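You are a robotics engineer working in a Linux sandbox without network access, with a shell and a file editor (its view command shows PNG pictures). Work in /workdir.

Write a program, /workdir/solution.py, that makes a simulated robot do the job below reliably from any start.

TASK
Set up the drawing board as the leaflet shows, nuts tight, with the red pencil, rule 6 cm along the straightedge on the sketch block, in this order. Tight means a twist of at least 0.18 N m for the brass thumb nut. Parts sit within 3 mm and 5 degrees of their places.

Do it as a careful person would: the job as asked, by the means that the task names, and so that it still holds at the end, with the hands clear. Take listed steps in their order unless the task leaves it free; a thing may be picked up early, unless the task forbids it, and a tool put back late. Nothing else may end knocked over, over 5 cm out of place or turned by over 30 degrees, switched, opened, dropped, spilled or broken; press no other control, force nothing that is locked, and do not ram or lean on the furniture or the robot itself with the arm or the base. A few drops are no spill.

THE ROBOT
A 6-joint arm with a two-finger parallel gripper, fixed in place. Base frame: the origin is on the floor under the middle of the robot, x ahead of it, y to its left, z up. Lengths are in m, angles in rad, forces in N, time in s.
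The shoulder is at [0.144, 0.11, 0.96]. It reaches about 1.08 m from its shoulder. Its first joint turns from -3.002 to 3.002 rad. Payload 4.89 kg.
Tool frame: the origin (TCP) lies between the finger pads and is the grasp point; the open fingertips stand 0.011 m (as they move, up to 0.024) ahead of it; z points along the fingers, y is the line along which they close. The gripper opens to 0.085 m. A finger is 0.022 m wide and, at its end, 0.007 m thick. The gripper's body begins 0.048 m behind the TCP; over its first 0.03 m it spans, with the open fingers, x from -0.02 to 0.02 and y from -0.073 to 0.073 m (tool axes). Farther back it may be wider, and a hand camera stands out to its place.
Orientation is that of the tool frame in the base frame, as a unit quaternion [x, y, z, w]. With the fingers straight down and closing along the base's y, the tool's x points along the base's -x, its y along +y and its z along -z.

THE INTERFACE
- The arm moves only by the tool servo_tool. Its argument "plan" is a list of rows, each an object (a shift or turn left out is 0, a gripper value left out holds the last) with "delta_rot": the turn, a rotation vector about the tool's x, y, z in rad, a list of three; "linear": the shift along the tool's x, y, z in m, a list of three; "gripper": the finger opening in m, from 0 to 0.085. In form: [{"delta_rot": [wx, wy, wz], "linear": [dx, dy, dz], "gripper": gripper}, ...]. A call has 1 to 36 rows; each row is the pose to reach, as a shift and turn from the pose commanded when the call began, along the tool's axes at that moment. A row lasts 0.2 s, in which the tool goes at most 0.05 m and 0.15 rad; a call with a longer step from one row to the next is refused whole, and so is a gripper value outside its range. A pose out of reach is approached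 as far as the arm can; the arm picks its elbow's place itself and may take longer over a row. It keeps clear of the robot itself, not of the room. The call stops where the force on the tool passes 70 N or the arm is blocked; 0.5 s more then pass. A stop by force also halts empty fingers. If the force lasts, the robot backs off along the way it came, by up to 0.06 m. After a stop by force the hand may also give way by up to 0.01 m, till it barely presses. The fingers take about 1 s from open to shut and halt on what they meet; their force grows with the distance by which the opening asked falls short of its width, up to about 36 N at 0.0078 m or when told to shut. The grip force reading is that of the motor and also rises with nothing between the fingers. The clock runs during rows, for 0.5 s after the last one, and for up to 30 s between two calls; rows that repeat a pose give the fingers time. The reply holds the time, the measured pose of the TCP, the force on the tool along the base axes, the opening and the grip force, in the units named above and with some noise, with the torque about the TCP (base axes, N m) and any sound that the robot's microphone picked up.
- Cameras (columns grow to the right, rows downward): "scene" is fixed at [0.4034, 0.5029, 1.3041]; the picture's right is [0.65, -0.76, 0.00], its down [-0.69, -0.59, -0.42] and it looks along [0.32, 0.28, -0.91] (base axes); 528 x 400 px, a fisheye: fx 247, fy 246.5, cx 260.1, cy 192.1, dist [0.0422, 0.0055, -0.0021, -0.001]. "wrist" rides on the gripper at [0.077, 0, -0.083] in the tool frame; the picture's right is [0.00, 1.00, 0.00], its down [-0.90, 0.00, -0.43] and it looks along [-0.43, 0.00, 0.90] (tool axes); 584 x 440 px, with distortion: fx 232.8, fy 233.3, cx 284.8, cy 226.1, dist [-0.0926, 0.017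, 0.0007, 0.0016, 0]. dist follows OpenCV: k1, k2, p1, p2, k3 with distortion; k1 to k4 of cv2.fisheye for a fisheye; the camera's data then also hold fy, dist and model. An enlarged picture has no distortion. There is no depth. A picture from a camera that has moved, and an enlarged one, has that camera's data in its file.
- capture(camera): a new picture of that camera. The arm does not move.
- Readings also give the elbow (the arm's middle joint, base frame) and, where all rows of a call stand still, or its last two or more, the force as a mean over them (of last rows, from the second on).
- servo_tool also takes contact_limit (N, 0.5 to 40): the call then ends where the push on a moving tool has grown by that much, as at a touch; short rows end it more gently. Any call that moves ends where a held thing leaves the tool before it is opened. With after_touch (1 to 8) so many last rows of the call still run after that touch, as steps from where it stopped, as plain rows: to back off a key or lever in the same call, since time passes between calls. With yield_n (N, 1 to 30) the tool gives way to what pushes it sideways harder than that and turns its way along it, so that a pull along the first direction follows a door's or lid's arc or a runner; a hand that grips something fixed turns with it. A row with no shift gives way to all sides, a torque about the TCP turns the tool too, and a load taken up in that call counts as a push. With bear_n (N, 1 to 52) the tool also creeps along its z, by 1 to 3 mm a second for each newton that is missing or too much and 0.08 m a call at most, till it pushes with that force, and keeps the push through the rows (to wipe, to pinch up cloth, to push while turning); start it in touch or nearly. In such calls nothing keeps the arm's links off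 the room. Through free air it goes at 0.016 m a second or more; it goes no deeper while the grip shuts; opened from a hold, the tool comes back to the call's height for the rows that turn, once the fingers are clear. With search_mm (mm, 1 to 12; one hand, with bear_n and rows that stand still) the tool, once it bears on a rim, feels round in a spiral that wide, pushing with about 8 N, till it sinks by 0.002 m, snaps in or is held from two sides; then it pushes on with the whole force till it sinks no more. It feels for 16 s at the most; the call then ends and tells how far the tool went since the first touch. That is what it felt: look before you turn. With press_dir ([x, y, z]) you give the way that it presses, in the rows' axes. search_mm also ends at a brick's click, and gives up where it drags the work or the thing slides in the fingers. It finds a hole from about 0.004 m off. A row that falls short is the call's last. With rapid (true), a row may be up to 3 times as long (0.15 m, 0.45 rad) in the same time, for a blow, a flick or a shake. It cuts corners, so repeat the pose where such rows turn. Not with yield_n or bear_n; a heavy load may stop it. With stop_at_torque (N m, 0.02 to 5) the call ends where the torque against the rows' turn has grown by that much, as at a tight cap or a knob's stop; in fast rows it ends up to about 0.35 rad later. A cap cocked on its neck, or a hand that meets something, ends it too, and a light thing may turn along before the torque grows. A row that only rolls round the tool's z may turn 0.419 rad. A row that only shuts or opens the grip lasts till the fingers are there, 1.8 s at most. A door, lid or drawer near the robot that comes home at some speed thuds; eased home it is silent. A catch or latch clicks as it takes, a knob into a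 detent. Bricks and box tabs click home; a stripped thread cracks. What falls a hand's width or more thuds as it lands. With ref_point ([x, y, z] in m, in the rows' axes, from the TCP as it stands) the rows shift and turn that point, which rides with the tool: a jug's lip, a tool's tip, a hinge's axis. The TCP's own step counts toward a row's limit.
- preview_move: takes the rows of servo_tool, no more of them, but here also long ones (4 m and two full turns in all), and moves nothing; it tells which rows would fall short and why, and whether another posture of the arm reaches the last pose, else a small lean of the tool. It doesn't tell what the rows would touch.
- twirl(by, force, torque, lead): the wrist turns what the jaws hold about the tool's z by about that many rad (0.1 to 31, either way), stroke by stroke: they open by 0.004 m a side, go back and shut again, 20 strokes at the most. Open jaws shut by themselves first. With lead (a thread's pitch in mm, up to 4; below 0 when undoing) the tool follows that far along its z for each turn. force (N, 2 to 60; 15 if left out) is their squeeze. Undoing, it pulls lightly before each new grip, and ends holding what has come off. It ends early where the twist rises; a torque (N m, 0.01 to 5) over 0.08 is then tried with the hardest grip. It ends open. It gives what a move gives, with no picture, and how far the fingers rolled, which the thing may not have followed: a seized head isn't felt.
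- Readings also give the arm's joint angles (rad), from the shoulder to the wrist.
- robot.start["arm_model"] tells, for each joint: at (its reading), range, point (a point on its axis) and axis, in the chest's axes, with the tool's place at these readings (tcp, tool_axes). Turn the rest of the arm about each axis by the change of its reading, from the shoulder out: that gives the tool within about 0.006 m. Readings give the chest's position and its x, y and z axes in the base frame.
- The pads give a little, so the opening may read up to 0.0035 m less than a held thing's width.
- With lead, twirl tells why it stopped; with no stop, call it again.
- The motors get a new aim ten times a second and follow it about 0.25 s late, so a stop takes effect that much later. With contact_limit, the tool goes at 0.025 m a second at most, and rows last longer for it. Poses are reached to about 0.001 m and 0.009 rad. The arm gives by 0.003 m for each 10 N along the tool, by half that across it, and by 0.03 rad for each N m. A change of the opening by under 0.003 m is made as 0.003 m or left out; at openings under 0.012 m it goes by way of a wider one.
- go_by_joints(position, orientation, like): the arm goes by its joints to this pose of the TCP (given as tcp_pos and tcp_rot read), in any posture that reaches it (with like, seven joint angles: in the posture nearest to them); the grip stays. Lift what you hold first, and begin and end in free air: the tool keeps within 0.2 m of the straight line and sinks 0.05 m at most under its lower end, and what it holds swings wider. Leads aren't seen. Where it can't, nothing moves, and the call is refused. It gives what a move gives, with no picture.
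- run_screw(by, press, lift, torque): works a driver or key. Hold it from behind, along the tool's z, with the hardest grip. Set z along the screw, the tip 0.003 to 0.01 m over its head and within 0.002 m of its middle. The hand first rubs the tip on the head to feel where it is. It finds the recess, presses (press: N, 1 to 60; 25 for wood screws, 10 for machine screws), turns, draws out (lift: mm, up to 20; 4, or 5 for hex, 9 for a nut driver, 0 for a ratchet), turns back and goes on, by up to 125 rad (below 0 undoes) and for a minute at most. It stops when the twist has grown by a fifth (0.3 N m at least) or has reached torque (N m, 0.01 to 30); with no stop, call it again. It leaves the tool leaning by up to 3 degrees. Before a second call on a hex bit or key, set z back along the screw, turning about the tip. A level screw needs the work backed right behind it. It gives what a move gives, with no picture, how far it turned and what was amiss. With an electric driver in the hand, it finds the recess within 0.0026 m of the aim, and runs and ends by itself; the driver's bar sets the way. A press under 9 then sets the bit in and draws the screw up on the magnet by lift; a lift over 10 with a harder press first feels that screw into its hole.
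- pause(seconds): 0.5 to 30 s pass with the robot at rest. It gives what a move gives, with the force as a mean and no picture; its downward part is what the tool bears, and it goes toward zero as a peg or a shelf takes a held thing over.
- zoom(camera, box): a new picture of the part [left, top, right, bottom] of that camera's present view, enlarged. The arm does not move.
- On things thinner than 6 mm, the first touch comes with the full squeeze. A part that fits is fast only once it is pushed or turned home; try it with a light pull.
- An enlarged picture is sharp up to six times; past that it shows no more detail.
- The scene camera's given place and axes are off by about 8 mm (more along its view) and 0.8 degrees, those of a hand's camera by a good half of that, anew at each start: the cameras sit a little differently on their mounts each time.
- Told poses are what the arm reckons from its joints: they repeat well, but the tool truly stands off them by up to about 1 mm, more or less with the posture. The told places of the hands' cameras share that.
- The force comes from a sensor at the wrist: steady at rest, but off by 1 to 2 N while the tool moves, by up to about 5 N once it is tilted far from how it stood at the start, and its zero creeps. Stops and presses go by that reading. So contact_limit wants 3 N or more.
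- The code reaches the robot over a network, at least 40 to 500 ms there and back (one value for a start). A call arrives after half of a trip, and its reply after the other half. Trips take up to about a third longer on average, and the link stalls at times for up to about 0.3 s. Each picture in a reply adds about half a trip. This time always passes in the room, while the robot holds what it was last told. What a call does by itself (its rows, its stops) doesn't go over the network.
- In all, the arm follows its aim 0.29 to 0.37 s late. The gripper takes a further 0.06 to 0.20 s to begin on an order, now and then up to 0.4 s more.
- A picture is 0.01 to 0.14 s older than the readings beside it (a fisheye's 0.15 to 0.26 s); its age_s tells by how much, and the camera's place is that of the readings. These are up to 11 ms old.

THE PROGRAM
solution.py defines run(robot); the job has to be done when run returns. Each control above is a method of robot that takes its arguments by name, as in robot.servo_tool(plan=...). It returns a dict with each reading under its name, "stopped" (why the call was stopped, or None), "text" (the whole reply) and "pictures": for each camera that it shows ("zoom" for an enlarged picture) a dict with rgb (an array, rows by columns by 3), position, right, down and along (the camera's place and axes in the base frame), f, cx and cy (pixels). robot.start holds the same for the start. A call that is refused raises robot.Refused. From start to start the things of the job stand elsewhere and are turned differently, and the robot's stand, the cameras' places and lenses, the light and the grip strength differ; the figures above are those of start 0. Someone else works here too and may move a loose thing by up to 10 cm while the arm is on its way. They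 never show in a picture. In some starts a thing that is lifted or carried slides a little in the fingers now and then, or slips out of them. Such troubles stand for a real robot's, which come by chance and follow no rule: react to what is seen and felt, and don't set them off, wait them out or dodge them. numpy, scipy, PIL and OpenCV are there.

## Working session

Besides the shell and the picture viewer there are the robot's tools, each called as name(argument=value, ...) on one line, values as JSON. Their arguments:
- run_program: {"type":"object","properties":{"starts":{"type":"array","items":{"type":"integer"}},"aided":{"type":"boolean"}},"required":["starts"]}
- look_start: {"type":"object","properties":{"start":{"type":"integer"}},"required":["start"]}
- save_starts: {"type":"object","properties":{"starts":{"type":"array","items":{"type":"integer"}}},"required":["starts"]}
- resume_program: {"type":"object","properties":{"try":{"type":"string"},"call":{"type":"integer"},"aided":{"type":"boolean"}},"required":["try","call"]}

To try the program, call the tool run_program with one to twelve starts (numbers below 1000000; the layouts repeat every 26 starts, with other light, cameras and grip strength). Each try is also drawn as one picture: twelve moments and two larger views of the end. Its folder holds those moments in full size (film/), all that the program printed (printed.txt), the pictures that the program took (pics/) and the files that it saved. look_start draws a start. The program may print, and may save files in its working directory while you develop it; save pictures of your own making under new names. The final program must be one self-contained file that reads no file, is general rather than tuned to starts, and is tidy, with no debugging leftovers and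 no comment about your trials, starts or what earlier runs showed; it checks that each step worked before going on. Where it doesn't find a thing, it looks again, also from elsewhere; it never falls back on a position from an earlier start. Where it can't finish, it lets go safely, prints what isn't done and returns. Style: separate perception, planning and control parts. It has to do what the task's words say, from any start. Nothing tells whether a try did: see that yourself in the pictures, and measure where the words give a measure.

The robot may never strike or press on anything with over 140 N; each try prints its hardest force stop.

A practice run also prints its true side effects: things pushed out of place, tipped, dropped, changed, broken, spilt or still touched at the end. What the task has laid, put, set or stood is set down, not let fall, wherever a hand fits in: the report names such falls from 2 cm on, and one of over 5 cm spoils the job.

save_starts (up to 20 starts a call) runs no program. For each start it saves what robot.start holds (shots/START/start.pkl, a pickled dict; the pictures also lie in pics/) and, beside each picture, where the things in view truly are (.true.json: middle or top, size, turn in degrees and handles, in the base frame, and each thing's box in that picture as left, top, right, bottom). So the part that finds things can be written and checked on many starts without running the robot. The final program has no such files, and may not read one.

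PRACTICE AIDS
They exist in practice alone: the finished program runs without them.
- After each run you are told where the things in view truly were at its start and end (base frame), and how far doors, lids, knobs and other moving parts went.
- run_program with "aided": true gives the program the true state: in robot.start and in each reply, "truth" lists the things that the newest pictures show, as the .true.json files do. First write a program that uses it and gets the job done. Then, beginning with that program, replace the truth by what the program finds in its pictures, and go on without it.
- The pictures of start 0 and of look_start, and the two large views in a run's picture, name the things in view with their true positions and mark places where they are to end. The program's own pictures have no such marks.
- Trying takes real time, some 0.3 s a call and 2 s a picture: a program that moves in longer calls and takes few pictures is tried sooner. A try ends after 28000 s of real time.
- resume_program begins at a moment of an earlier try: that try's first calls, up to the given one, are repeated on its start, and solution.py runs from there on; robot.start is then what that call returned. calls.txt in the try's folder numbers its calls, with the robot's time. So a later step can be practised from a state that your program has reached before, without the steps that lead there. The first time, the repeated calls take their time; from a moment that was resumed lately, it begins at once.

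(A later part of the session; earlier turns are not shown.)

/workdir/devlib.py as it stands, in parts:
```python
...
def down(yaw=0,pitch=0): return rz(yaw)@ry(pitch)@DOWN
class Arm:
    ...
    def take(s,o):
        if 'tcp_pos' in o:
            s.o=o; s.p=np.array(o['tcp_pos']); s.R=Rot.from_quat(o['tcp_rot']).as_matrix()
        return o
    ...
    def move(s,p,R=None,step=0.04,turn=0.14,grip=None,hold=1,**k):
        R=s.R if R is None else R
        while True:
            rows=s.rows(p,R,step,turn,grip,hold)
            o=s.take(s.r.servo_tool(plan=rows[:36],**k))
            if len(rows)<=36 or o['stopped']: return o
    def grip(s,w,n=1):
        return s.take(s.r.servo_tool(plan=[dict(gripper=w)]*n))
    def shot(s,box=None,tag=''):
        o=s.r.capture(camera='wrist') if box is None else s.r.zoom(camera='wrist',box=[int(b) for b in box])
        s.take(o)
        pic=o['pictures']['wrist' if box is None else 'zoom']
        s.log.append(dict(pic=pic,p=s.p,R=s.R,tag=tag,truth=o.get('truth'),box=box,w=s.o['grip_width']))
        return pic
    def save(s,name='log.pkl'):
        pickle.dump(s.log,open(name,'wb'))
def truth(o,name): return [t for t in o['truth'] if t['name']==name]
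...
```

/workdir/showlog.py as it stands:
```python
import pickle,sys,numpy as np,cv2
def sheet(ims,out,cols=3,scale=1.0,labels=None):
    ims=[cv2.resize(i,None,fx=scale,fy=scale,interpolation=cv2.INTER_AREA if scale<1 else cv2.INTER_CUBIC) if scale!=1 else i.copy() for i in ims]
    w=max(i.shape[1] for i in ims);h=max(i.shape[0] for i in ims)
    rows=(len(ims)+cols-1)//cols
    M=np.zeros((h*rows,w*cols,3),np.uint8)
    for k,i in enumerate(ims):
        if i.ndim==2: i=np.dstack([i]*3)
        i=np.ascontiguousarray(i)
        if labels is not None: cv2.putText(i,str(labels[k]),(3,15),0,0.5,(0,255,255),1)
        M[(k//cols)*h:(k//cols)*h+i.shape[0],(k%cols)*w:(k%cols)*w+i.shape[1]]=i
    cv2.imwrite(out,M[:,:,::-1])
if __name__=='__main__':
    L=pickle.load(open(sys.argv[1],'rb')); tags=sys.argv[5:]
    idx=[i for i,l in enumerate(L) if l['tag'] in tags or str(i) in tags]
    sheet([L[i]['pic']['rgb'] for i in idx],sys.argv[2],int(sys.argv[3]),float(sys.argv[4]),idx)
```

```bash
cd /workdir; cat > ana.py <<'E'
from devlib import *
from showlog import sheet
def axes(pic):
    R=np.array([pic['right'],pic['down'],pic['along']]).T
    u,s,vt=np.linalg.svd(R); return u@vt
def pose(pic,x):
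    R=axes(pic); return np.array(pic['position'])+R@x[:3], R@Rot.from_rotvec(x[3:6]).as_matrix()
def rays(pic,x,uv):
    C,R=pose(pic,x); uv=np.atleast_2d(np.array(uv,float))
    if 'dist' in pic:
        K=np.array([[pic['f'],0,pic['cx']],[0,pic['fy'],pic['cy']],[0,0,1]])
        n=cv2.undistortPointsIter(uv[:,None],K,np.array(pic['dist']),None,None,(3,50,1e-9))[:,0]
    else: n=np.c_[(uv[:,0]-pic['cx'])/pic['f'],(uv[:,1]-pic['cy'])/pic['f']]
    d=np.c_[n,np.ones(len(uv))]@R.T
    return C,d/np.linalg.norm(d,axis=1)[:,None]
def onplane(pic,x,uv,z):
    C,d=rays(pic,x,uv); return C+d*((z-C[2])/d[:,2])[:,None]
def tri(L,x,*obs):
    A=np.zeros((3,3));b=np.zeros(3);rs=[]
    for i,u,v in obs:
        C,d=rays(L[i]['pic'],x,[u,v]); P=np.eye(3)-np.outer(d,d); A+=P;b+=P@C; rs.append((P,C))
    X=np.linalg.solve(A,b); return X,max(np.linalg.norm(P@(X-C)) for P,C in rs).round(5)
def proj(pic,x,X):
    C,R=pose(pic,x); q=(X-C)@R; a,b=q[...,0]/q[...,2],q[...,1]/q[...,2]
    if 'dist' in pic:
        k1,k2,p1,p2,k3=pic['dist']; r2=a*a+b*b; s=1+k1*r2+k2*r2*r2+k3*r2**3
        a,b=a*s+2*p1*a*b+p2*(r2+2*a*a),b*s+p1*(r2+2*b*b)+2*p2*a*b
    return np.stack([pic['f']*a+pic['cx'],pic.get('fy',pic['f'])*b+pic['cy']],-1)
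def ortho(pic,x,c,z,half,res):
    g=np.arange(-half,half,res); X=np.stack(np.broadcast_arrays(c[0]+g[:,None],c[1]+g[None,:],z),-1)
    uv=proj(pic,x,X).astype(np.float32); return cv2.remap(pic['rgb'],uv[...,0],uv[...,1],cv2.INTER_CUBIC)
E
cat > ana2.py <<'E'
from ana import *
L=pickle.load(open('runs/004_start0/log.pkl','rb')); x=np.load('tmp/cal4.npy')
def T(name,*obs):
    o=[(i,(u%526)/0.9,(v%399)/0.9) for i,u,v in obs]; X,e=tri(L,x,*o); print(name,X,e); return X
T('lug top corner outer',(33,391,118),(37,399,548))
T('lug top corner inner',(33,214,120),(37,233,549))
T('lug top far outer',(33,344,285),(37,316,647))
T('lug hole',(33,281,206),(37,276,602),(41,262,1027))
T('lug hole2',(34,772,214),(38,769,610))
T('lug bottom',(33,357,104),(37,380,503))
T('plate top corner',(33,200,47),(37,243,473),(41,398,919))
T('plate far corner',(33,142,324),(41,114,939))
T('plate bottom',(33,197,45),(37,241,461))
T('handle top corner',(35,1515,191),(39,1494,617))
T('handle top corner2',(35,1113,196),(39,1136,615))
a=T('spine top corner in',(45,61,64),(49,221,451))
b=T('spine top corner out',(45,35,237),(49,26,527))
c=T('spine paper corner',(45,95,29),(49,232,385)) 
h1=T('hole1',(45,255,238),(49,254,650))
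h2=T('hole2',(46,794,230),(50,786,634))
d=T('spine top corner in2',(46,976,233),(50,882,668))
e=T('spine top corner out2',(46,874,330),(50,771,688))
f=T('spine paper corner2',(46,959,185),(50,880,620))
print(np.linalg.norm(a-b),np.linalg.norm(d-e),np.linalg.norm(h1-h2),np.linalg.norm(a-d),(h1+h2)/2-(a+b+d+e)/4)
T('leaf tip',(47,1456,144),(51,1431,612))
def S(name,*obs):
    o=[(i,(u%292)/0.5,(v%222)/0.5) for i,u,v in obs]; X,e=tri(L,x,*o); print(name,X,e); return X
S('stud top',(7,1636,139),(11,760,342),(19,731,593),(23,1571,588),(27,741,757))
T('nut top',(55,1319,237),(59,1316,634))
T('rack hole',(55,1497,75),(59,1462,612))
T('tilted nut',(53,221,217),(57,227,630))
ims=[ortho(L[10]['pic'],x,[0.5948,0.4937],0.7592,0.015,0.00006),ortho(L[41]['pic'],x,[0.772,0.493],0.759,0.015,0.00006),ortho(L[45]['pic'],x,h1,h1[2],0.015,0.00006),
ortho(L[55]['pic'],x,[0.675,0.116],0.754,0.015,0.00006),ortho(L[54]['pic'],x,[0.529,0.113],0.784,0.015,0.00006),ortho(L[11]['pic'],x,[0.707,0.442],0.786,0.015,0.00006)]
for im in ims:
    for k in range(0,31): cv2.line(im,(int(k/0.06),490),(int(k/0.06),499 if k%5 else 470),(255,255,255),1)
sheet(ims,'tmp/a.png',3)
E
python3 ana2.py
```

```text
lug top corner outer [0.7592 0.5066 0.7566] 9e-05
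lug top corner inner [0.7591 0.4812 0.7567] 0.00014
lug top far outer [0.7848 0.5068 0.7566] 0.00016
lug hole [0.7716 0.4935 0.7573] 0.00027
lug hole2 [0.7714 0.2875 0.7565] 0.00021
lug bottom [0.7593 0.507  0.7475] 0.00035
plate top corner [0.7497 0.4803 0.7503] 0.00028
plate far corner [0.7931 0.4799 0.7513] 0.0001
plate bottom [0.7503 0.4812 0.7472] 0.00031
handle top corner [0.7644 0.4491 0.7682] 0.00013
handle top corner2 [0.7647 0.3317 0.7659] 0.00019
spine top corner in [0.7052 0.5603 0.7547] 9e-05
spine top corner out [0.7266 0.5495 0.7542] 0.00017
spine paper corner [0.6997 0.5708 0.785 ] 0.0103
hole1 [0.7269 0.5769 0.7549] 0.00013
hole2 [0.7759 0.6747 0.7554] 4e-05
spine top corner in2 [0.7769 0.7019 0.755 ] 0.00018
spine top corner out2 [0.7976 0.6914 0.7552] 3e-05
spine paper corner2 [0.7768 0.7027 0.7443] 8e-05
0.023895816282938725 0.02325250437171469 0.10941137073858791 0.15875730520563636 [-0.0002 -0.      0.0003]
leaf tip [0.7285 0.6755 0.7443] 0.00019
stud top [0.7    0.4456 0.785 ] 0.00058
nut top [0.6746 0.1161 0.7544] 0.00015
rack hole [0.6302 0.1408 0.7667] 0.0002
tilted nut [0.5884 0.0776 0.7468] 6e-05
```

View /workdir/tmp/a.png

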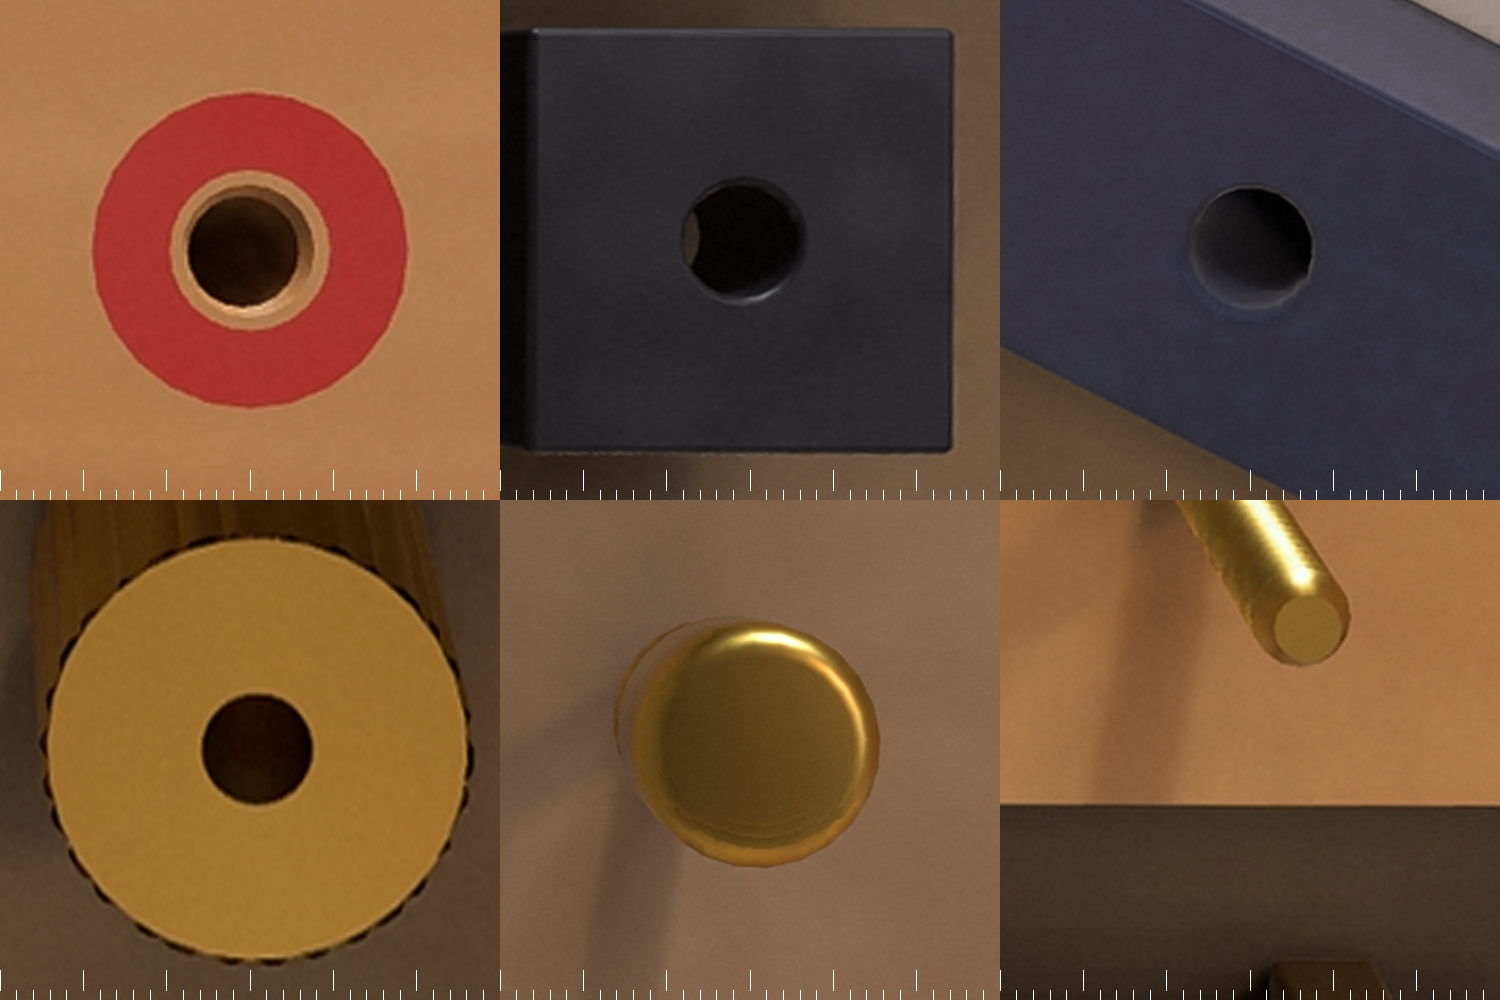

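```bash
cd /workdir; cat > exp.py <<'E'
def fish(pic,X):
    Rc=np.array([pic['right'],pic['down'],pic['along']]); q=(np.array(X)-pic['position'])@Rc.T
    r=np.hypot(q[0],q[1]); t=np.arctan2(r,q[2]); k=pic['dist']; td=t*(1+k[0]*t**2+k[1]*t**4+k[2]*t**6+k[3]*t**8)
    return pic['cx']+pic['f']*td*q[0]/r, pic['cy']+pic['fy']*td*q[1]/r
def run(robot):
    a=Arm(robot)
    sc=robot.start['pictures']['scene']
    B=np.array([0.715,0.19,0.759])
    P=np.array([0.45,0.15,1.12])
    for yaw,g in [(0,0.085),(np.pi/2,0.085),(np.pi/2,0.04),(np.pi/2,0.02)]:
        a.move(P,down(yaw)); a.grip(g)
        u,v=fish(sc,P+[0,0,0.085])
        o=robot.zoom(camera='scene',box=[int(u-70),int(v-70),int(u+70),int(v+70)])
        a.log.append(dict(pic=o['pictures']['zoom'],p=a.p,R=a.R,tag='hand',w=a.o['grip_width']))
        a.shot(tag='fing')
    a.move([B[0],B[1],0.9],down(0))
    tgt=np.array([B[0]-0.03,B[1],0.82]); Rt=down(0.3)
    def err(tag):
        print(tag,'t',a.o['time'],((a.p-tgt)*1000).round(1),(Rot.from_matrix(a.R@Rt.T).as_rotvec()*1000).round(0),a.o['wrist_force'],a.o['grip_width'])
    a.move(tgt,Rt); err('move')
    for k in range(3):
        a.take(robot.pause(seconds=0.5)); err('pause')
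    for k in range(5):
        a.move(tgt,Rt,hold=0); err('corr')
    for k in range(3):
        a.take(robot.servo_tool(plan=[{}])); err('null')
    for k in range(8):
        a.take(robot.servo_tool(plan=[dict(linear=[0.0003,0,0])])); err('x0.3')
    for k in range(8):
        a.take(robot.servo_tool(plan=[dict(linear=[-0.0003,0,0])])); err('-x0.3')
    for k in range(5):
        a.take(robot.servo_tool(plan=[dict(delta_rot=[0,0,0.002])])); err('rz')
    a.move([tgt[0],tgt[1],0.795],Rt)
    for lim,st in ((3,0.001),(3,0.002),(5,0.004)):
        o=a.take(robot.servo_tool(plan=[dict(linear=[0,0,st*k]) for k in range(1,21)],contact_limit=lim)); print(o['text'][:400])
        o=a.take(robot.pause(seconds=0.6)); print(o['text'][:400])
        a.take(robot.servo_tool(plan=[dict(linear=[0,0,-0.01])])); err('up')
    o=robot.preview_move(plan=[dict(linear=[-0.3,0,0])]); print(o)
    o=robot.preview_move(plan=[dict(linear=[-0.03,0,0])]); print(o)
    a.save()
E
cat devlib.py exp.py > solution.py
```

```text
(no output)
```

run_program(starts=[6], aided=true)

```text
start 6: the program ran to its end; ended at 75 s after 62 calls; force stops 0; side effects: none; picture: runs/005_start6/film.png
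truly, at the start (base frame, m): sketch block middle [0.809, 0.461, 0.747], turned -101.0 degrees; steel straightedge middle [0.872, 0.19, 0.757], turned -90.0 degrees; brass peg middle [0.63, -0.001, 0.761], turned -142.0 degrees; brass peg middle [0.638, -0.108, 0.761], turned 36.0 degrees; brass thumb nut middle [0.786, -0.071, 0.746], turned -23.0 degrees; brass thumb nut middle [0.847, 0.038, 0.746], turned -100.0 degrees; red pencil middle [0.828, -0.03, 0.815], turned -90.0 degrees; beech drawing board middle [0.715, 0.19, 0.762], turned -90.0 degrees
truly, at the end (base frame, m): sketch block middle [0.809, 0.461, 0.747], turned -101.0 degrees; steel straightedge middle [0.872, 0.19, 0.757], turned -90.0 degrees; brass peg middle [0.63, -0.001, 0.761], turned -142.0 degrees; brass thumb nut middle [0.847, 0.038, 0.746], turned -100.0 degrees; beech drawing board middle [0.715, 0.19, 0.762], turned -90.0 degrees; ruling kit board middle [0.75, 0.22, 0.762], turned -90.0 degrees; drawing board leaflet middle [1.033, 0.195, 0.863], turned -90.0 degrees
_top_z': [0.739, 0.784]}, {'name': 'brass thumb nut', 'centre': [0.786, -0.071, 0.746], 'size': [0.026, 0.026, 0.015], 'yaw': -23.0, 'tilt': 0, 'foot_top_z': [0.739, 0.754]}, {'name': 'brass thumb nut', 'centre': [0.847, 0.038, 0.746], 'size': [0.026, 0.026, 0.015], 'yaw': -100.0, 'tilt': 0, 'foot_top_z': [0.739, 0.754]}, {'name': 'red pencil', 'centre': [0.828, -0.03, 0.815], 'size': [0.011, 0.011, 0.145], 'yaw': -90.0, 'tilt': 2, 'foot_top_z': [0.743, 0.888]}, {'name': 'beech drawing board', 'centre': [0.715, 0.19, 0.762], 'size': [0.25, 0.22, 0.047], 'yaw': -90.0, 'tilt': 0, 'foot_top_z': [0.739, 0.786]}, {'name': 'ruling kit board', 'centre': [0.75, 0.22, 0.762], 'size': [0.66, 0.32, 0.064], 'yaw': -90.0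, 'tilt': 0, 'foot_top_z': [0.73, 0.794]}, {'name': 'drawing board leaflet', 'centre': [1.033, 0.195, 0.863], 'size': [0.42, 0.193, 0.265], 'yaw': -90.0, 'tilt': 0, 'foot_top_z': [0.73, 0.995]}], 'pictures': {}}
{'stopped': None, 'text': 'every row is in reach', 'every row is in reach': '', 'truth': [{'name': 'sketch block', 'centre': [0.809, 0.461, 0.747], 'size': [0.16, 0.17, 0.016], 'yaw': -101.0, 'tilt': 0, 'foot_top_z': [0.739, 0.755]}, {'name': 'steel straightedge', 'centre': [0.872, 0.19, 0.757], 'size': [0.232, 0.044, 0.02], 'yaw': -90.0, 'tilt': 0, 'foot_top_z': [0.747, 0.767]}, {'name': 'brass peg', 'centre': [0.63, -0.001, 0.761], 'size': [0.015, 0.015, 0.045], 'yaw': -142.0, 'tilt': 0, 'foot_top_z': [0.739, 0.784]}, {'name': 'brass peg', 'centre': [0.638, -0.108, 0.761], 'size': [0.015, 0.015, 0.045], 'yaw': 36.0, 'tilt': 0, 'foot_top_z': [0.739, 0.784]}, {'name': 'brass thumb nut', 'centre': [0.786, -0.071, 0.746], 'size': [0.026, 0.026, 0.015], 'yaw': -23.0, 'tilt': 0, 'foot_top_z': [0.739, 0.754]}, {'name': 'brass thumb nut', 'centre': [0.847, 0.038, 0.746], 'size': [0.026, 0.026, 0.015], 'yaw': -100.0, 'tilt': 0, 'foot_top_z': [0.739, 0.754]}, {'name': 'red pencil', 'centre': [0.828, -0.03, 0.815], 'size': [0.011, 0.011, 0.145], 'yaw': -90.0, 'tilt': 2, 'foot_top_z': [0.743, 0.888]}, {'name': 'beech drawing board', 'centre': [0.715, 0.19, 0.762], 'size': [0.25, 0.22, 0.047], 'yaw': -90.0, 'tilt': 0, 'foot_top_z': [0.739, 0.786]}, {'name': 'ruling kit board', 'centre': [0.75, 0.22, 0.762], 'size': [0.66, 0.32, 0.064], 'yaw': -90.0, 'tilt': 0, 'foot_top_z': [0.73, 0.794]}, {'name': 'drawing board leaflet', 'centre': [1.033, 0.195, 0.863], 'size': [0.42, 0.193, 0.265], 'yaw': -90.0, 'tilt': 0, 'foot_top_z': [0.73, 0.995]}], 'pictures': {}}
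```

```bash
cd /workdir; grep -v -E '^(chest|elbow|joint)' runs/005_start6/printed.txt | cut -c1-330; python3 showlog.py runs/005_start6/log.pkl tmp/a.png 4 0.85 hand fing
```

```text
move t 21.8 [0.5 0.7 0.2] [-1. -4. -1.] [0.2, -0.7, 0.5] 0.0199
pause t 23.0 [0.4 0.6 0.3] [-1. -4. -3.] [0.1, -0.5, 0.2] 0.0199
pause t 24.3 [0.4 0.6 0.3] [-1. -4. -3.] [0.3, -0.4, 0.1] 0.0199
pause t 25.5 [0.4 0.6 0.3] [-1. -4. -3.] [0.4, -0.8, 0.4] 0.0199
corr t 26.7 [-0.4 -0.4  0.5] [-3.  6.  5.] [0.2, -0.4, 0.4] 0.0199
corr t 27.8 [ 0.4  0.3 -0.6] [ 9. -3. -3.] [0.0, -0.2, -0.3] 0.0199
corr t 28.9 [-0.8  0.2 -0.5] [-1. -4. -3.] [0.1, -0.5, 0.0] 0.0199
corr t 30.1 [ 0.5 -0.8  0.3] [-1.  6.  5.] [0.1, -0.3, 0.0] 0.0199
corr t 31.2 [0.5 0.3 0.6] [-1. -4. -3.] [-0.2, -0.7, 0.0] 0.0199
null t 32.3 [0.4 0.3 0.5] [-1. -4. -3.] [-0.1, -0.5, 0.4] 0.0199
null t 33.4 [0.4 0.3 0.5] [-1. -4. -3.] [-0.3, -0.7, 0.3] 0.0199
null t 34.6 [0.4 0.3 0.5] [-1. -4. -3.] [0.1, -0.6, 0.2] 0.0199
x0.3 t 35.7 [-0.9  0.1  0.7] [-1. -4. -3.] [0.2, -0.8, 0.2] 0.0199
x0.3 t 36.8 [-0.8  0.1  0.6] [-1. -4. -3.] [0.2, -0.7, 0.1] 0.0199
x0.3 t 38.0 [-0.8  0.1  0.6] [-1. -4. -3.] [0.0, -0.6, 0.1] 0.0199
x0.3 t 39.1 [-0.8  0.1  0.6] [-1. -4. -3.] [0.1, -0.4, 0.0] 0.0199
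x0.3 t 40.2 [-1.7  0.   0.6] [-1. -4. -3.] [0.2, -0.6, -0.1] 0.0199
x0.3 t 41.4 [-1.7  0.   0.5] [-1. -4. -3.] [0.3, -0.4, 0.0] 0.0199
x0.3 t 42.5 [-1.7  0.   0.5] [-1. -4. -3.] [0.3, -0.6, -0.1] 0.0199
x0.3 t 43.6 [-2.6  0.2  0.5] [-1. -4. -3.] [0.3, -0.5, 0.2] 0.0199
-x0.3 t 44.8 [-2.6  0.2  0.4] [-1. -4. -3.] [0.1, -0.6, 0.3] 0.0199
-x0.3 t 45.9 [-1.6  0.1  0.3] [-1. -4. -3.] [0.0, -0.7, 0.1] 0.0199
-x0.3 t 47.0 [-1.7  0.2  0.3] [-1. -4. -3.] [0.1, -0.5, -0.2] 0.0199
-x0.3 t 48.1 [-1.7  0.2  0.3] [-1. -4. -3.] [0.0, -0.6, -0.3] 0.0199
-x0.3 t 49.2 [-0.7  0.1  0.4] [-1. -4. -3.] [-0.3, -0.5, 0.0] 0.0199
-x0.3 t 50.4 [-0.7  0.1  0.5] [-1. -4. -3.] [-0.1, -0.3, -0.3] 0.0199
-x0.3 t 51.5 [-0.8  0.1  0.4] [-1. -4. -3.] [-0.2, -0.5, -0.4] 0.0199
-x0.3 t 52.6 [-0.8  0.1  0.4] [-1. -4. -3.] [-0.3, -0.7, 0.0] 0.0199
rz t 53.8 [-0.8  0.1  0.4] [-1. -4. -3.] [-0.4, -0.4, -0.1] 0.0199
rz t 54.9 [-0.8  0.1  0.4] [-1. -4. -3.] [-0.3, -0.5, -0.4] 0.0199
rz t 56.0 [-0.7  0.1  0.5] [-1. -4. -3.] [0.1, -0.4, -0.4] 0.0199
rz t 57.1 [0.2 0.4 0.8] [ -1.  -4. -13.] [-0.2, -0.6, 0.0] 0.0199
rz t 58.2 [0.2 0.4 0.8] [ -1.  -4. -13.] [-0.2, -0.5, 0.0] 0.0199
time: 63.2
tcp_pos: [0.6846, 0.1902, 0.7828]
tcp_rot: [-0.148, 0.989, -0.001, -0.003]
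wrist_force: [0.3, -0.4, 0.6]
ft_torque: [0.06, 0.03, 0.01]
grip_width: 0.0199
grasp_force: 0.1
time: 64.5
tcp_pos: [0.6846, 0.1902, 0.7828]
tcp_rot: [-0.148, 0.989, -0.001, -0.003]
wrist_force: [-0.1, -0.3, 0.4]
mean force: [0.12, -0.3, 0.42]
ft_torque: [0.03, -0.01, 0.0]
grip_width: 0.0199
grasp_force: 0.0
up t 65.7 [ -0.6   0.3 -27.2] [-1.  4. -3.] [0.0, -0.5, -0.5] 0.0199
time: 67.9
tcp_pos: [0.6846, 0.1905, 0.7825]
tcp_rot: [-0.148, 0.989, 0.0, -0.002]
wrist_force: [0.0, -0.5, 1.0]
ft_torque: [0.09, -0.03, 0.02]
grip_width: 0.0199
grasp_force: 0.0
time: 69.3
tcp_pos: [0.6846, 0.1904, 0.7826]
tcp_rot: [-0.148, 0.989, -0.001, -0.003]
wrist_force: [0.1, -0.4, 0.6]
mean force: [0.02, -0.51, 0.42]
ft_torque: [0.06, 0.01, 0.01]
grip_width: 0.0199
grasp_force: 0.1
up t 70.4 [ -0.6   0.2 -27.6] [-1.  4. -3.] [0.2, 0.1, -0.4] 0.0199
time: 72.1
tcp_pos: [0.6843, 0.19, 0.7826]
tcp_rot: [-0.148, 0.989, -0.001, -0.003]
wrist_force: [0.2, -0.2, 0.9]
ft_torque: [0.05, -0.01, 0.0]
grip_width: 0.0199
grasp_force: 0.0
time: 73.5
tcp_pos: [0.6843, 0.19, 0.7827]
tcp_rot: [-0.148, 0.989, -0.001, -0.003]
wrist_force: [0.1, 0.1, 0.4]
mean force: [0.18, -0.09, 0.64]
ft_torque: [-0.01, -0.01, 0.0]
grip_width: 0.0199
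grasp_force: 0.1
up t 74.6 [ -0.8   0.3 -27.4] [-1.  4. -3.] [-0.1, -0.1, -0.9] 0.0199
{'stopped': None, 'text': 'would fall short: row 1 (row 1: joint 3 at its end (1 is at the shoulder); short by 0.029 m and 0.0 rad; no clear posture reaches the last pose from here; it does with the tool turned by [0.157, -0.506, 0.0] rad about the base axes)', 'would fall short': 'row 1 (row 1: joint 3 at its end (1 is at the s
{'stopped': None, 'text': 'every row is in reach', 'every row is in reach': '', 'truth': [{'name': 'sketch block', 'centre': [0.809, 0.461, 0.747], 'size': [0.16, 0.17, 0.016], 'yaw': -101.0, 'tilt': 0, 'foot_top_z': [0.739, 0.755]}, {'name': 'steel straightedge', 'centre': [0.872, 0.19, 0.757], 'size': [0.232, 0.044, 0.02], 'ya
```

View /workdir/tmp/a.png

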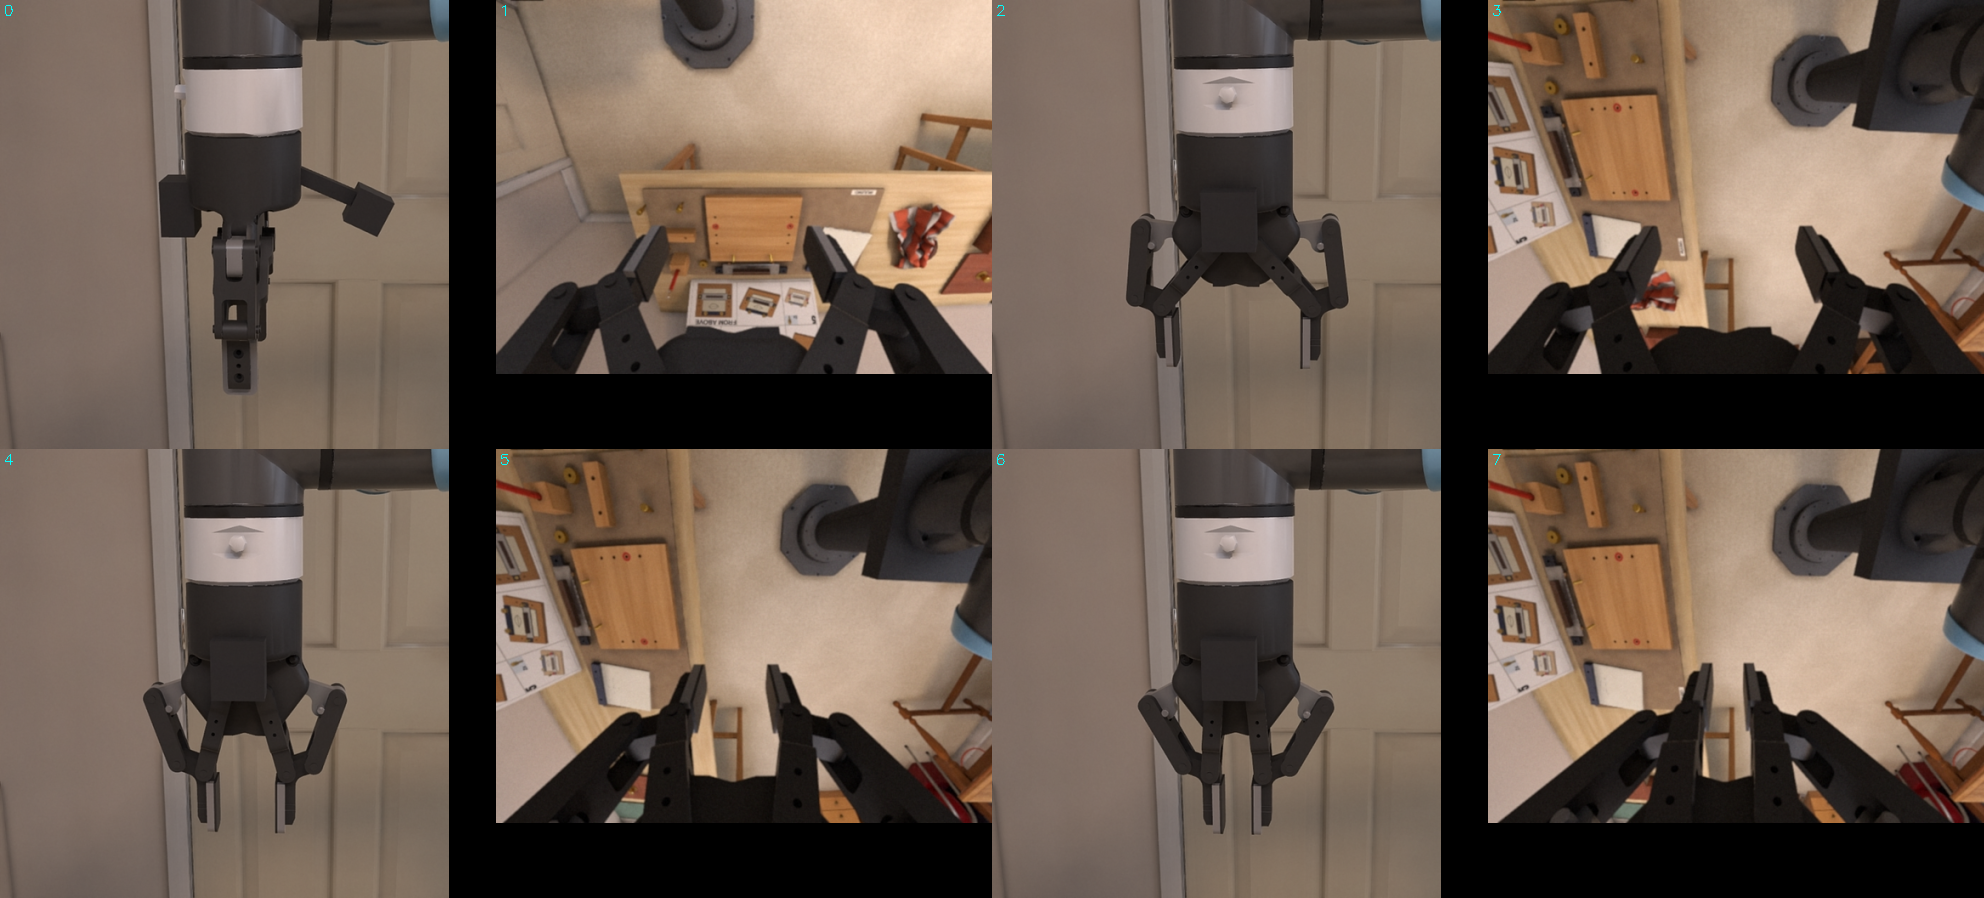

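```bash
cd /workdir; cat > ana3.py <<'E'
from ana import *
L=pickle.load(open('runs/005_start6/log.pkl','rb')); x=np.zeros(6)
ims=[]
for i in (0,2,4,6):
    l=L[i]; g=np.arange(-0.12,0.12,0.0005); h=np.arange(0.24,-0.04,-0.0005)
    X=np.stack(np.broadcast_arrays(l['p'][0]-g[None,:],l['p'][1],l['p'][2]+h[:,None]),-1)
    uv=proj(l['pic'],x,X).astype(np.float32); im=cv2.remap(l['pic']['rgb'],uv[...,0],uv[...,1],cv2.INTER_CUBIC)
    im=(255*(im/255.)**0.6).astype(np.uint8)
    for k in range(0,480,40): cv2.line(im,(k,0),(k,560),(0,255,0) if k==240 else (0,130,130),1)
    for k in range(0,560,40): cv2.line(im,(0,k),(480,k),(0,255,0) if k==480 else (0,130,130),1)
    ims.append(im)
sheet(ims,'tmp/a.png',4)
E
python3 ana3.py
cat > exp.py <<'E'
class Arm2(Arm):
    def __init__(s,r):
        super().__init__(r); s.pc=s.p.copy(); s.Rc=s.R.copy(); s.yaw=0
    def sync(s): s.pc=s.p.copy(); s.Rc=s.R.copy()
    def go(s,p,yaw=None,step=0.03,**k):
        yaw=s.yaw if yaw is None else yaw; p=np.array(p,float)
        n=max(1,int(np.ceil(max(np.linalg.norm(p-s.pc)/step,abs(yaw-s.yaw)/0.14))))
        ps=[(s.pc+(p-s.pc)*i/n,down(s.yaw+(yaw-s.yaw)*i/n)) for i in range(1,n+1)]
        s.yaw=yaw
        for j in range(0,n,20):
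            ch=ps[j:j+20]
            rows=[dict(linear=list(s.Rc.T@(q-s.pc)),delta_rot=list(Rot.from_matrix(s.Rc.T@R).as_rotvec())) for q,R in ch]
            o=s.take(s.r.servo_tool(plan=rows,**k)); s.pc,s.Rc=ch[-1]
            if o['stopped']: s.sync(); print('STOP',o['stopped']); break
        return o
    def show(s,tag,o=None):
        o=o or s.o
        print('##',tag,'|',' | '.join(l for l in o['text'].split('\n') if not l.startswith(('chest','elbow','joint'))),'| stopped:',o['stopped'])
def run(robot):
    a=Arm2(robot); T=robot.start
    B=np.array([0.565,0.24,0.759])
    blk=truth(T,'sketch block')[0]; yw=np.radians(blk['yaw'])
    sp=np.array(blk['centre'])+0.073*np.array([-np.sin(yw),np.cos(yw),0])
    a.go([sp[0],sp[1],0.93],yw); a.grip(0.04)
    a.go([sp[0],sp[1],0.80]); a.shot(tag='v')
    a.go([sp[0],sp[1],0.739+0.0065+0.024],step=0.01); a.grip(0); a.show('grip block'); a.shot(tag='v')
    a.go([sp[0],sp[1],0.84],step=0.01); a.take(robot.pause(seconds=1)); a.show('lifted'); a.shot(tag='v')
    a.go([B[0]+0.085,B[1],0.84],-np.pi/2); a.go([B[0]+0.085,B[1],0.786+0.0305+0.004]); a.shot(tag='v')
    a.go([B[0]+0.085,B[1],0.759+0.028],step=0.003,contact_limit=5); a.show('down'); a.shot(tag='v')
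    if a.p[2]>0.795:
        a.take(robot.servo_tool(plan=[{}]*5,bear_n=8,search_mm=4)); a.sync(); a.show('search')
    a.grip(0.04); a.go(a.pc+[0,0,0.1]); a.shot(tag='v')
    for n,sy in zip(truth(T,'brass thumb nut'),(1,-1)):
        c=n['centre']
        a.go([a.pc[0],a.pc[1],0.93]);a.go([c[0],c[1],0.93],0); a.go([c[0],c[1],0.739+0.004+0.024],step=0.02); a.shot(tag='v'); a.grip(0); a.show('grip nut'); a.shot(tag='v')
        a.go([c[0],c[1],0.84]); s=B+[0.085,0.055*sy,0]
        a.go([s[0]-0.1,s[1],0.84]);a.go([s[0],s[1],0.84]); a.go([s[0],s[1],0.786+0.028+0.004]); a.shot(tag='v')
        a.go([s[0],s[1],0.80],step=0.002,contact_limit=4); a.show('nut down'); a.shot(tag='v')
        a.take(robot.servo_tool(plan=[{}]*5,bear_n=5,search_mm=3)); a.sync(); a.show('search')
        for k in range(4):
            o=a.take(robot.twirl(by=20,torque=0.3,lead=1.0)); a.sync(); a.show('twirl'); a.shot(tag='v')
            if o['stopped']: break
        a.yaw=np.arctan2(-a.R[1,0],-a.R[0,0]); a.grip(0.04); a.go(a.pc+[0,0,0.05]); o=robot.capture(camera='wrist'); print(o['truth'])
    a.save()
E
cat devlib.py exp.py > solution.py
```

```text
(no output)
```

View /workdir/tmp/a.png

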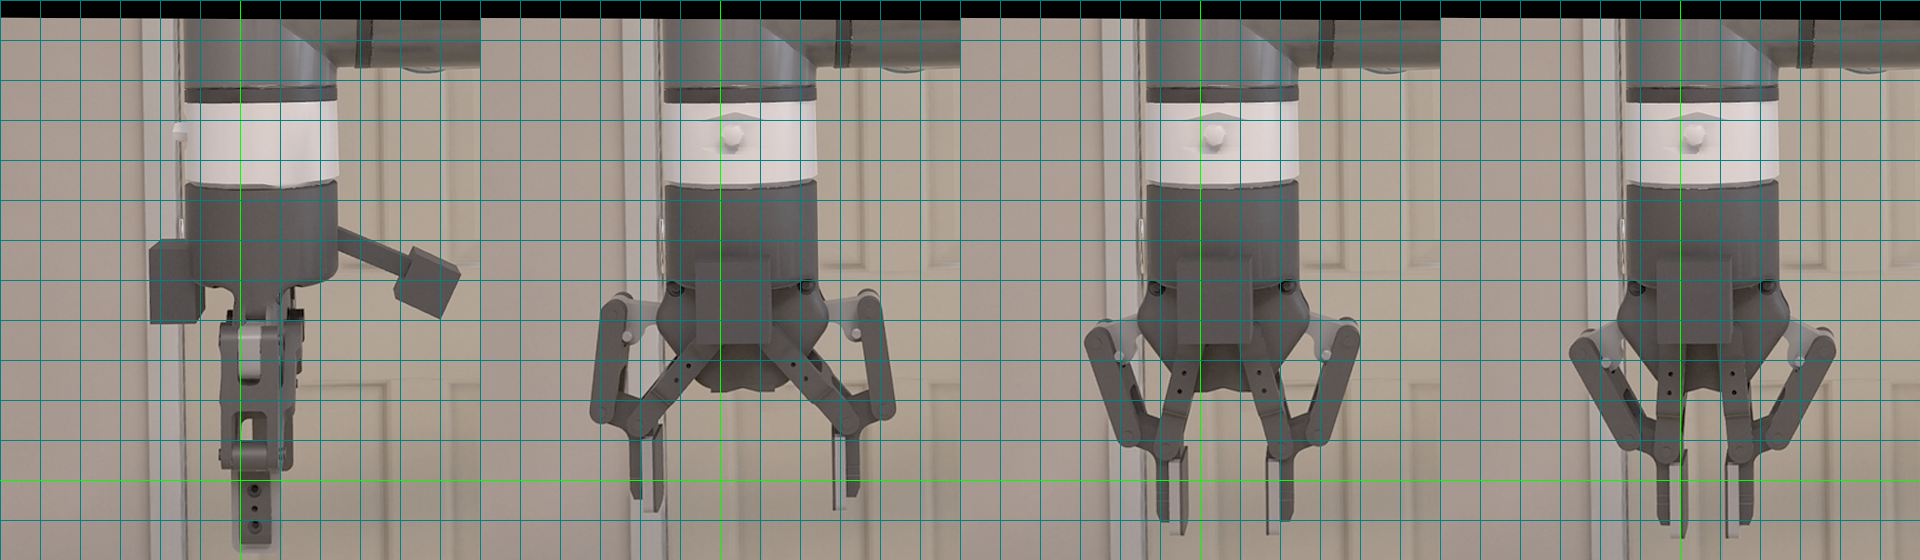

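run_program(starts=[8], aided=true)

```text
start 8: the program ran to its end; ended at 137 s after 57 calls; force stops 1, the hardest at 70 N; side effects: none; picture: runs/006_start8/film.png
truly, at the start (base frame, m): sketch block middle [0.61, 0.487, 0.747], turned -109.0 degrees; steel straightedge middle [0.722, 0.24, 0.757], turned -90.0 degrees; brass peg middle [0.553, 0.07, 0.761], turned -38.0 degrees; brass peg middle [0.646, 0.04, 0.761], turned -82.0 degrees; brass thumb nut middle [0.49, 0.073, 0.746], turned -112.0 degrees; brass thumb nut middle [0.6, -0.057, 0.746], turned 85.0 degrees; red pencil middle [0.678, 0.02, 0.815], turned -90.0 degrees; beech drawing board middle [0.565, 0.24, 0.762], turned -90.0 degrees; ruling kit board middle [0.6, 0.27, 0.762], turned -90.0 degrees
truly, at the end (base frame, m): sketch block middle [0.561, 0.242, 0.767], turned -91.0 degrees; steel straightedge middle [0.722, 0.24, 0.757], turned -90.0 degrees; brass peg middle [0.553, 0.07, 0.761], turned -38.0 degrees; brass peg middle [0.646, 0.04, 0.761], turned -82.0 degrees; brass thumb nut middle [0.667, 0.267, 0.766], turned -43.0 degrees; brass thumb nut middle [0.6, -0.057, 0.746], turned 85.0 degrees; red pencil middle [0.678, 0.018, 0.815], turned -90.0 degrees; ruling kit board middle [0.6, 0.27, 0.762], turned -90.0 degrees; beech drawing board middle [0.566, 0.24, 0.762], turned -90.0 degrees; drawing board leaflet middle [0.882, 0.283, 0.863], turned -90.0 degrees
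he force on the tool changed by as much as was asked; the commanded pose now lies on the row's line, as far along as the tool got | stopped: stopped in row 8: the force on the tool changed by as much as was asked; the commanded pose now lies on the row's line, as far along as the tool got
## search | time: 131.1 | tcp_pos: [0.6493, 0.1882, 0.81] | tcp_rot: [0.002, 1.0, 0.0, -0.003] | wrist_force: [-1.4, 0.6, 4.0] | mean force: [-0.87, -0.81, 5.01] | ft_torque: [0.03, 0.05, 0.0] | grip_width: 0.0 | grasp_force: 18.0 | the tool went since the first touch: [-0.0005, 0.0032, -0.0001] | stops so far: 1, the hardest at 70 N | stopped: None
## twirl | time: 133.4 | tcp_pos: [0.6493, 0.1881, 0.81] | tcp_rot: [0.002, 1.0, 0.0, -0.002] | wrist_force: [-0.3, -0.1, 0.2] | mean force: [0.04, -0.13, 1.04] | ft_torque: [0.01, -0.02, 0.02] | grip_width: 0.0 | grasp_force: 18.3 | stops so far: 1, the hardest at 70 N | fingers rolled: 0.0 | strokes: 0 | stopped: the jaws are shut, and hold nothing | stopped: the jaws are shut, and hold nothing
[{'name': 'sketch block', 'centre': [0.561, 0.242, 0.767], 'size': [0.16, 0.17, 0.016], 'yaw': -91.0, 'tilt': 0, 'foot_top_z': [0.759, 0.775]}, {'name': 'steel straightedge', 'centre': [0.722, 0.24, 0.757], 'size': [0.232, 0.044, 0.02], 'yaw': -90.0, 'tilt': 0, 'foot_top_z': [0.747, 0.767]}, {'name': 'brass peg', 'centre': [0.553, 0.07, 0.761], 'size': [0.015, 0.015, 0.045], 'yaw': -38.0, 'tilt': 0, 'foot_top_z': [0.739, 0.784]}, {'name': 'brass peg', 'centre': [0.646, 0.04, 0.761], 'size': [0.015, 0.015, 0.045], 'yaw': -82.0, 'tilt': 0, 'foot_top_z': [0.739, 0.784]}, {'name': 'brass thumb nut', 'centre': [0.667, 0.267, 0.766], 'size': [0.026, 0.026, 0.015], 'yaw': -43.0, 'tilt': 180, 'foot_top_z': [0.759, 0.774]}, {'name': 'brass thumb nut', 'centre':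 [0.6, -0.057, 0.746], 'size': [0.026, 0.026, 0.015], 'yaw': 85.0, 'tilt': 0, 'foot_top_z': [0.739, 0.754]}, {'name': 'red pencil', 'centre': [0.678, 0.018, 0.815], 'size': [0.011, 0.011, 0.145], 'yaw': -90.0, 'tilt': 2, 'foot_top_z': [0.743, 0.888]}, {'name': 'ruling kit board', 'centre': [0.6, 0.27, 0.762], 'size': [0.66, 0.32, 0.064], 'yaw': -90.0, 'tilt': 0, 'foot_top_z': [0.73, 0.794]}, {'name': 'beech drawing board', 'centre': [0.566, 0.24, 0.762], 'size': [0.25, 0.22, 0.047], 'yaw': -90.0, 'tilt': 0, 'foot_top_z': [0.739, 0.786]}, {'name': 'drawing board leaflet', 'centre': [0.882, 0.283, 0.863], 'size': [0.42, 0.193, 0.265], 'yaw': -90.0, 'tilt': 0, 'foot_top_z': [0.73, 0.995]}]
```

```bash
cd /workdir; cut -c1-520 runs/006_start8/printed.txt | grep -v '^\['; python3 showlog.py runs/006_start8/log.pkl tmp/a.png 5 0.65 v
```

```text
## grip block | time: 11.3 | tcp_pos: [0.6787, 0.4635, 0.77] | tcp_rot: [0.815, 0.58, 0.002, 0.001] | wrist_force: [-1.6, -0.5, 3.4] | mean force: [-0.22, 0.21, 0.82] | ft_torque: [-0.3, 0.0, 0.01] | grip_width: 0.0239 | grasp_force: 22.8 | stopped: None
## lifted | time: 15.5 | tcp_pos: [0.6787, 0.4635, 0.84] | tcp_rot: [0.815, 0.58, 0.001, 0.002] | wrist_force: [0.1, 0.2, -1.4] | mean force: [-0.05, -0.13, -1.57] | ft_torque: [-0.06, -0.04, -0.02] | grip_width: 0.0239 | grasp_force: 22.7 | stopped: None
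STOP stopped in row 8: the held thing left the tool; the commanded pose is now the measured one
STOP stopped in row 3: the force on the tool changed by as much as was asked; the commanded pose now lies on the row's line, as far along as the tool got
## down | time: 20.5 | tcp_pos: [0.651, 0.2401, 0.8266] | tcp_rot: [0.707, 0.707, -0.001, 0.0] | wrist_force: [-1.6, -0.5, 3.7] | ft_torque: [-0.03, 0.09, -0.01] | grip_width: 0.0 | grasp_force: 18.9 | stopped in row 3: the force on the tool changed by as much as was asked; the commanded pose now lies on the row's line, as far along as the tool got | stopped: stopped in row 3: the force on the tool changed by as much as was asked; the commanded pose now lies on the row's line, as far along as the tool got
## search | time: 38.1 | tcp_pos: [0.6512, 0.2408, 0.8263] | tcp_rot: [0.707, 0.707, 0.001, 0.001] | wrist_force: [-2.6, -0.5, 7.8] | mean force: [-2.3, 0.45, 7.88] | ft_torque: [0.01, 0.08, -0.01] | grip_width: 0.0 | grasp_force: 18.5 | the tool went since the first touch: [0.0002, 0.0009, -0.0001] | stopped: None
## grip nut | time: 50.9 | tcp_pos: [0.4898, 0.0727, 0.7645] | tcp_rot: [-0.002, 1.0, -0.001, -0.002] | wrist_force: [-0.2, 0.3, 0.5] | mean force: [-0.09, 0.1, 0.6] | ft_torque: [0.0, -0.02, 0.01] | grip_width: 0.0256 | grasp_force: 22.6 | stopped: None
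STOP stopped in row 3: the force on the tool changed by as much as was asked; the commanded pose now lies on the row's line, as far along as the tool got
## nut down | time: 58.9 | tcp_pos: [0.6511, 0.2943, 0.8268] | tcp_rot: [-0.002, 1.0, 0.0, 0.003] | wrist_force: [-0.7, 0.3, 3.6] | ft_torque: [-0.01, 0.02, -0.02] | grip_width: 0.0248 | grasp_force: 22.4 | stopped in row 3: the force on the tool changed by as much as was asked; the commanded pose now lies on the row's line, as far along as the tool got | stopped: stopped in row 3: the force on the tool changed by as much as was asked; the commanded pose now lies on the row's line, as far along as the tool got
## search | time: 70.5 | tcp_pos: [0.6515, 0.2914, 0.8099] | tcp_rot: [-0.002, 1.0, 0.0, -0.001] | wrist_force: [-0.1, 0.4, 1.0] | mean force: [-0.49, 0.21, 4.0] | ft_torque: [-0.05, -0.03, 0.02] | grip_width: 0.0248 | grasp_force: 22.6 | the tool went since the first touch: [0.0005, -0.0031, -0.017] | stopped in row 5: it sank and bears again, or is held from two sides; the commanded pose is now the measured one | stopped: stopped in row 5: it sank and bears again, or is held from two sides; the commanded pose is 
## twirl | time: 92.6 | tcp_pos: [0.65, 0.2934, 0.8068] | tcp_rot: [-0.344, 0.939, 0.002, 0.002] | wrist_force: [0.4, -0.2, 0.1] | mean force: [-0.66, 0.56, 0.19] | ft_torque: [-0.02, 0.04, 0.01] | grip_width: 0.0056 | grasp_force: 21.7 | fingers rolled: 2.443 | strokes: 2 | stopped: the grip shut on nothing | stopped: the grip shut on nothing
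STOP stopped in row 9: the force on the tool passed its limit at 70 N (the readings are from after the stop); the commanded pose is now the measured one
## grip nut | time: 104.7 | tcp_pos: [0.6002, -0.0577, 0.7894] | tcp_rot: [0.001, 1.0, 0.0, 0.001] | wrist_force: [0.4, 0.2, 0.5] | mean force: [0.22, 0.17, 0.88] | ft_torque: [-0.02, 0.06, 0.01] | grip_width: 0.0 | grasp_force: 18.4 | stops so far: 1, the hardest at 70 N | stopped: None
STOP stopped in row 8: the force on the tool changed by as much as was asked; the commanded pose now lies on the row's line, as far along as the tool got
## nut down | time: 113.5 | tcp_pos: [0.65, 0.185, 0.8096] | tcp_rot: [0.002, 1.0, 0.0, -0.002] | wrist_force: [0.1, 0.0, 0.8] | ft_torque: [0.0, 0.01, 0.03] | grip_width: 0.0 | grasp_force: 12.7 | stops so far: 1, the hardest at 70 N | stopped in row 8: the force on the tool changed by as much as was asked; the commanded pose now lies on the row's line, as far along as the tool got | stopped: stopped in row 8: the force on the tool changed by as much as was asked; the commanded pose now lies on the row's line, as 
## search | time: 131.1 | tcp_pos: [0.6493, 0.1882, 0.81] | tcp_rot: [0.002, 1.0, 0.0, -0.003] | wrist_force: [-1.4, 0.6, 4.0] | mean force: [-0.87, -0.81, 5.01] | ft_torque: [0.03, 0.05, 0.0] | grip_width: 0.0 | grasp_force: 18.0 | the tool went since the first touch: [-0.0005, 0.0032, -0.0001] | stops so far: 1, the hardest at 70 N | stopped: None
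## twirl | time: 133.4 | tcp_pos: [0.6493, 0.1881, 0.81] | tcp_rot: [0.002, 1.0, 0.0, -0.002] | wrist_force: [-0.3, -0.1, 0.2] | mean force: [0.04, -0.13, 1.04] | ft_torque: [0.01, -0.02, 0.02] | grip_width: 0.0 | grasp_force: 18.3 | stops so far: 1, the hardest at 70 N | fingers rolled: 0.0 | strokes: 0 | stopped: the jaws are shut, and hold nothing | stopped: the jaws are shut, and hold nothing
```

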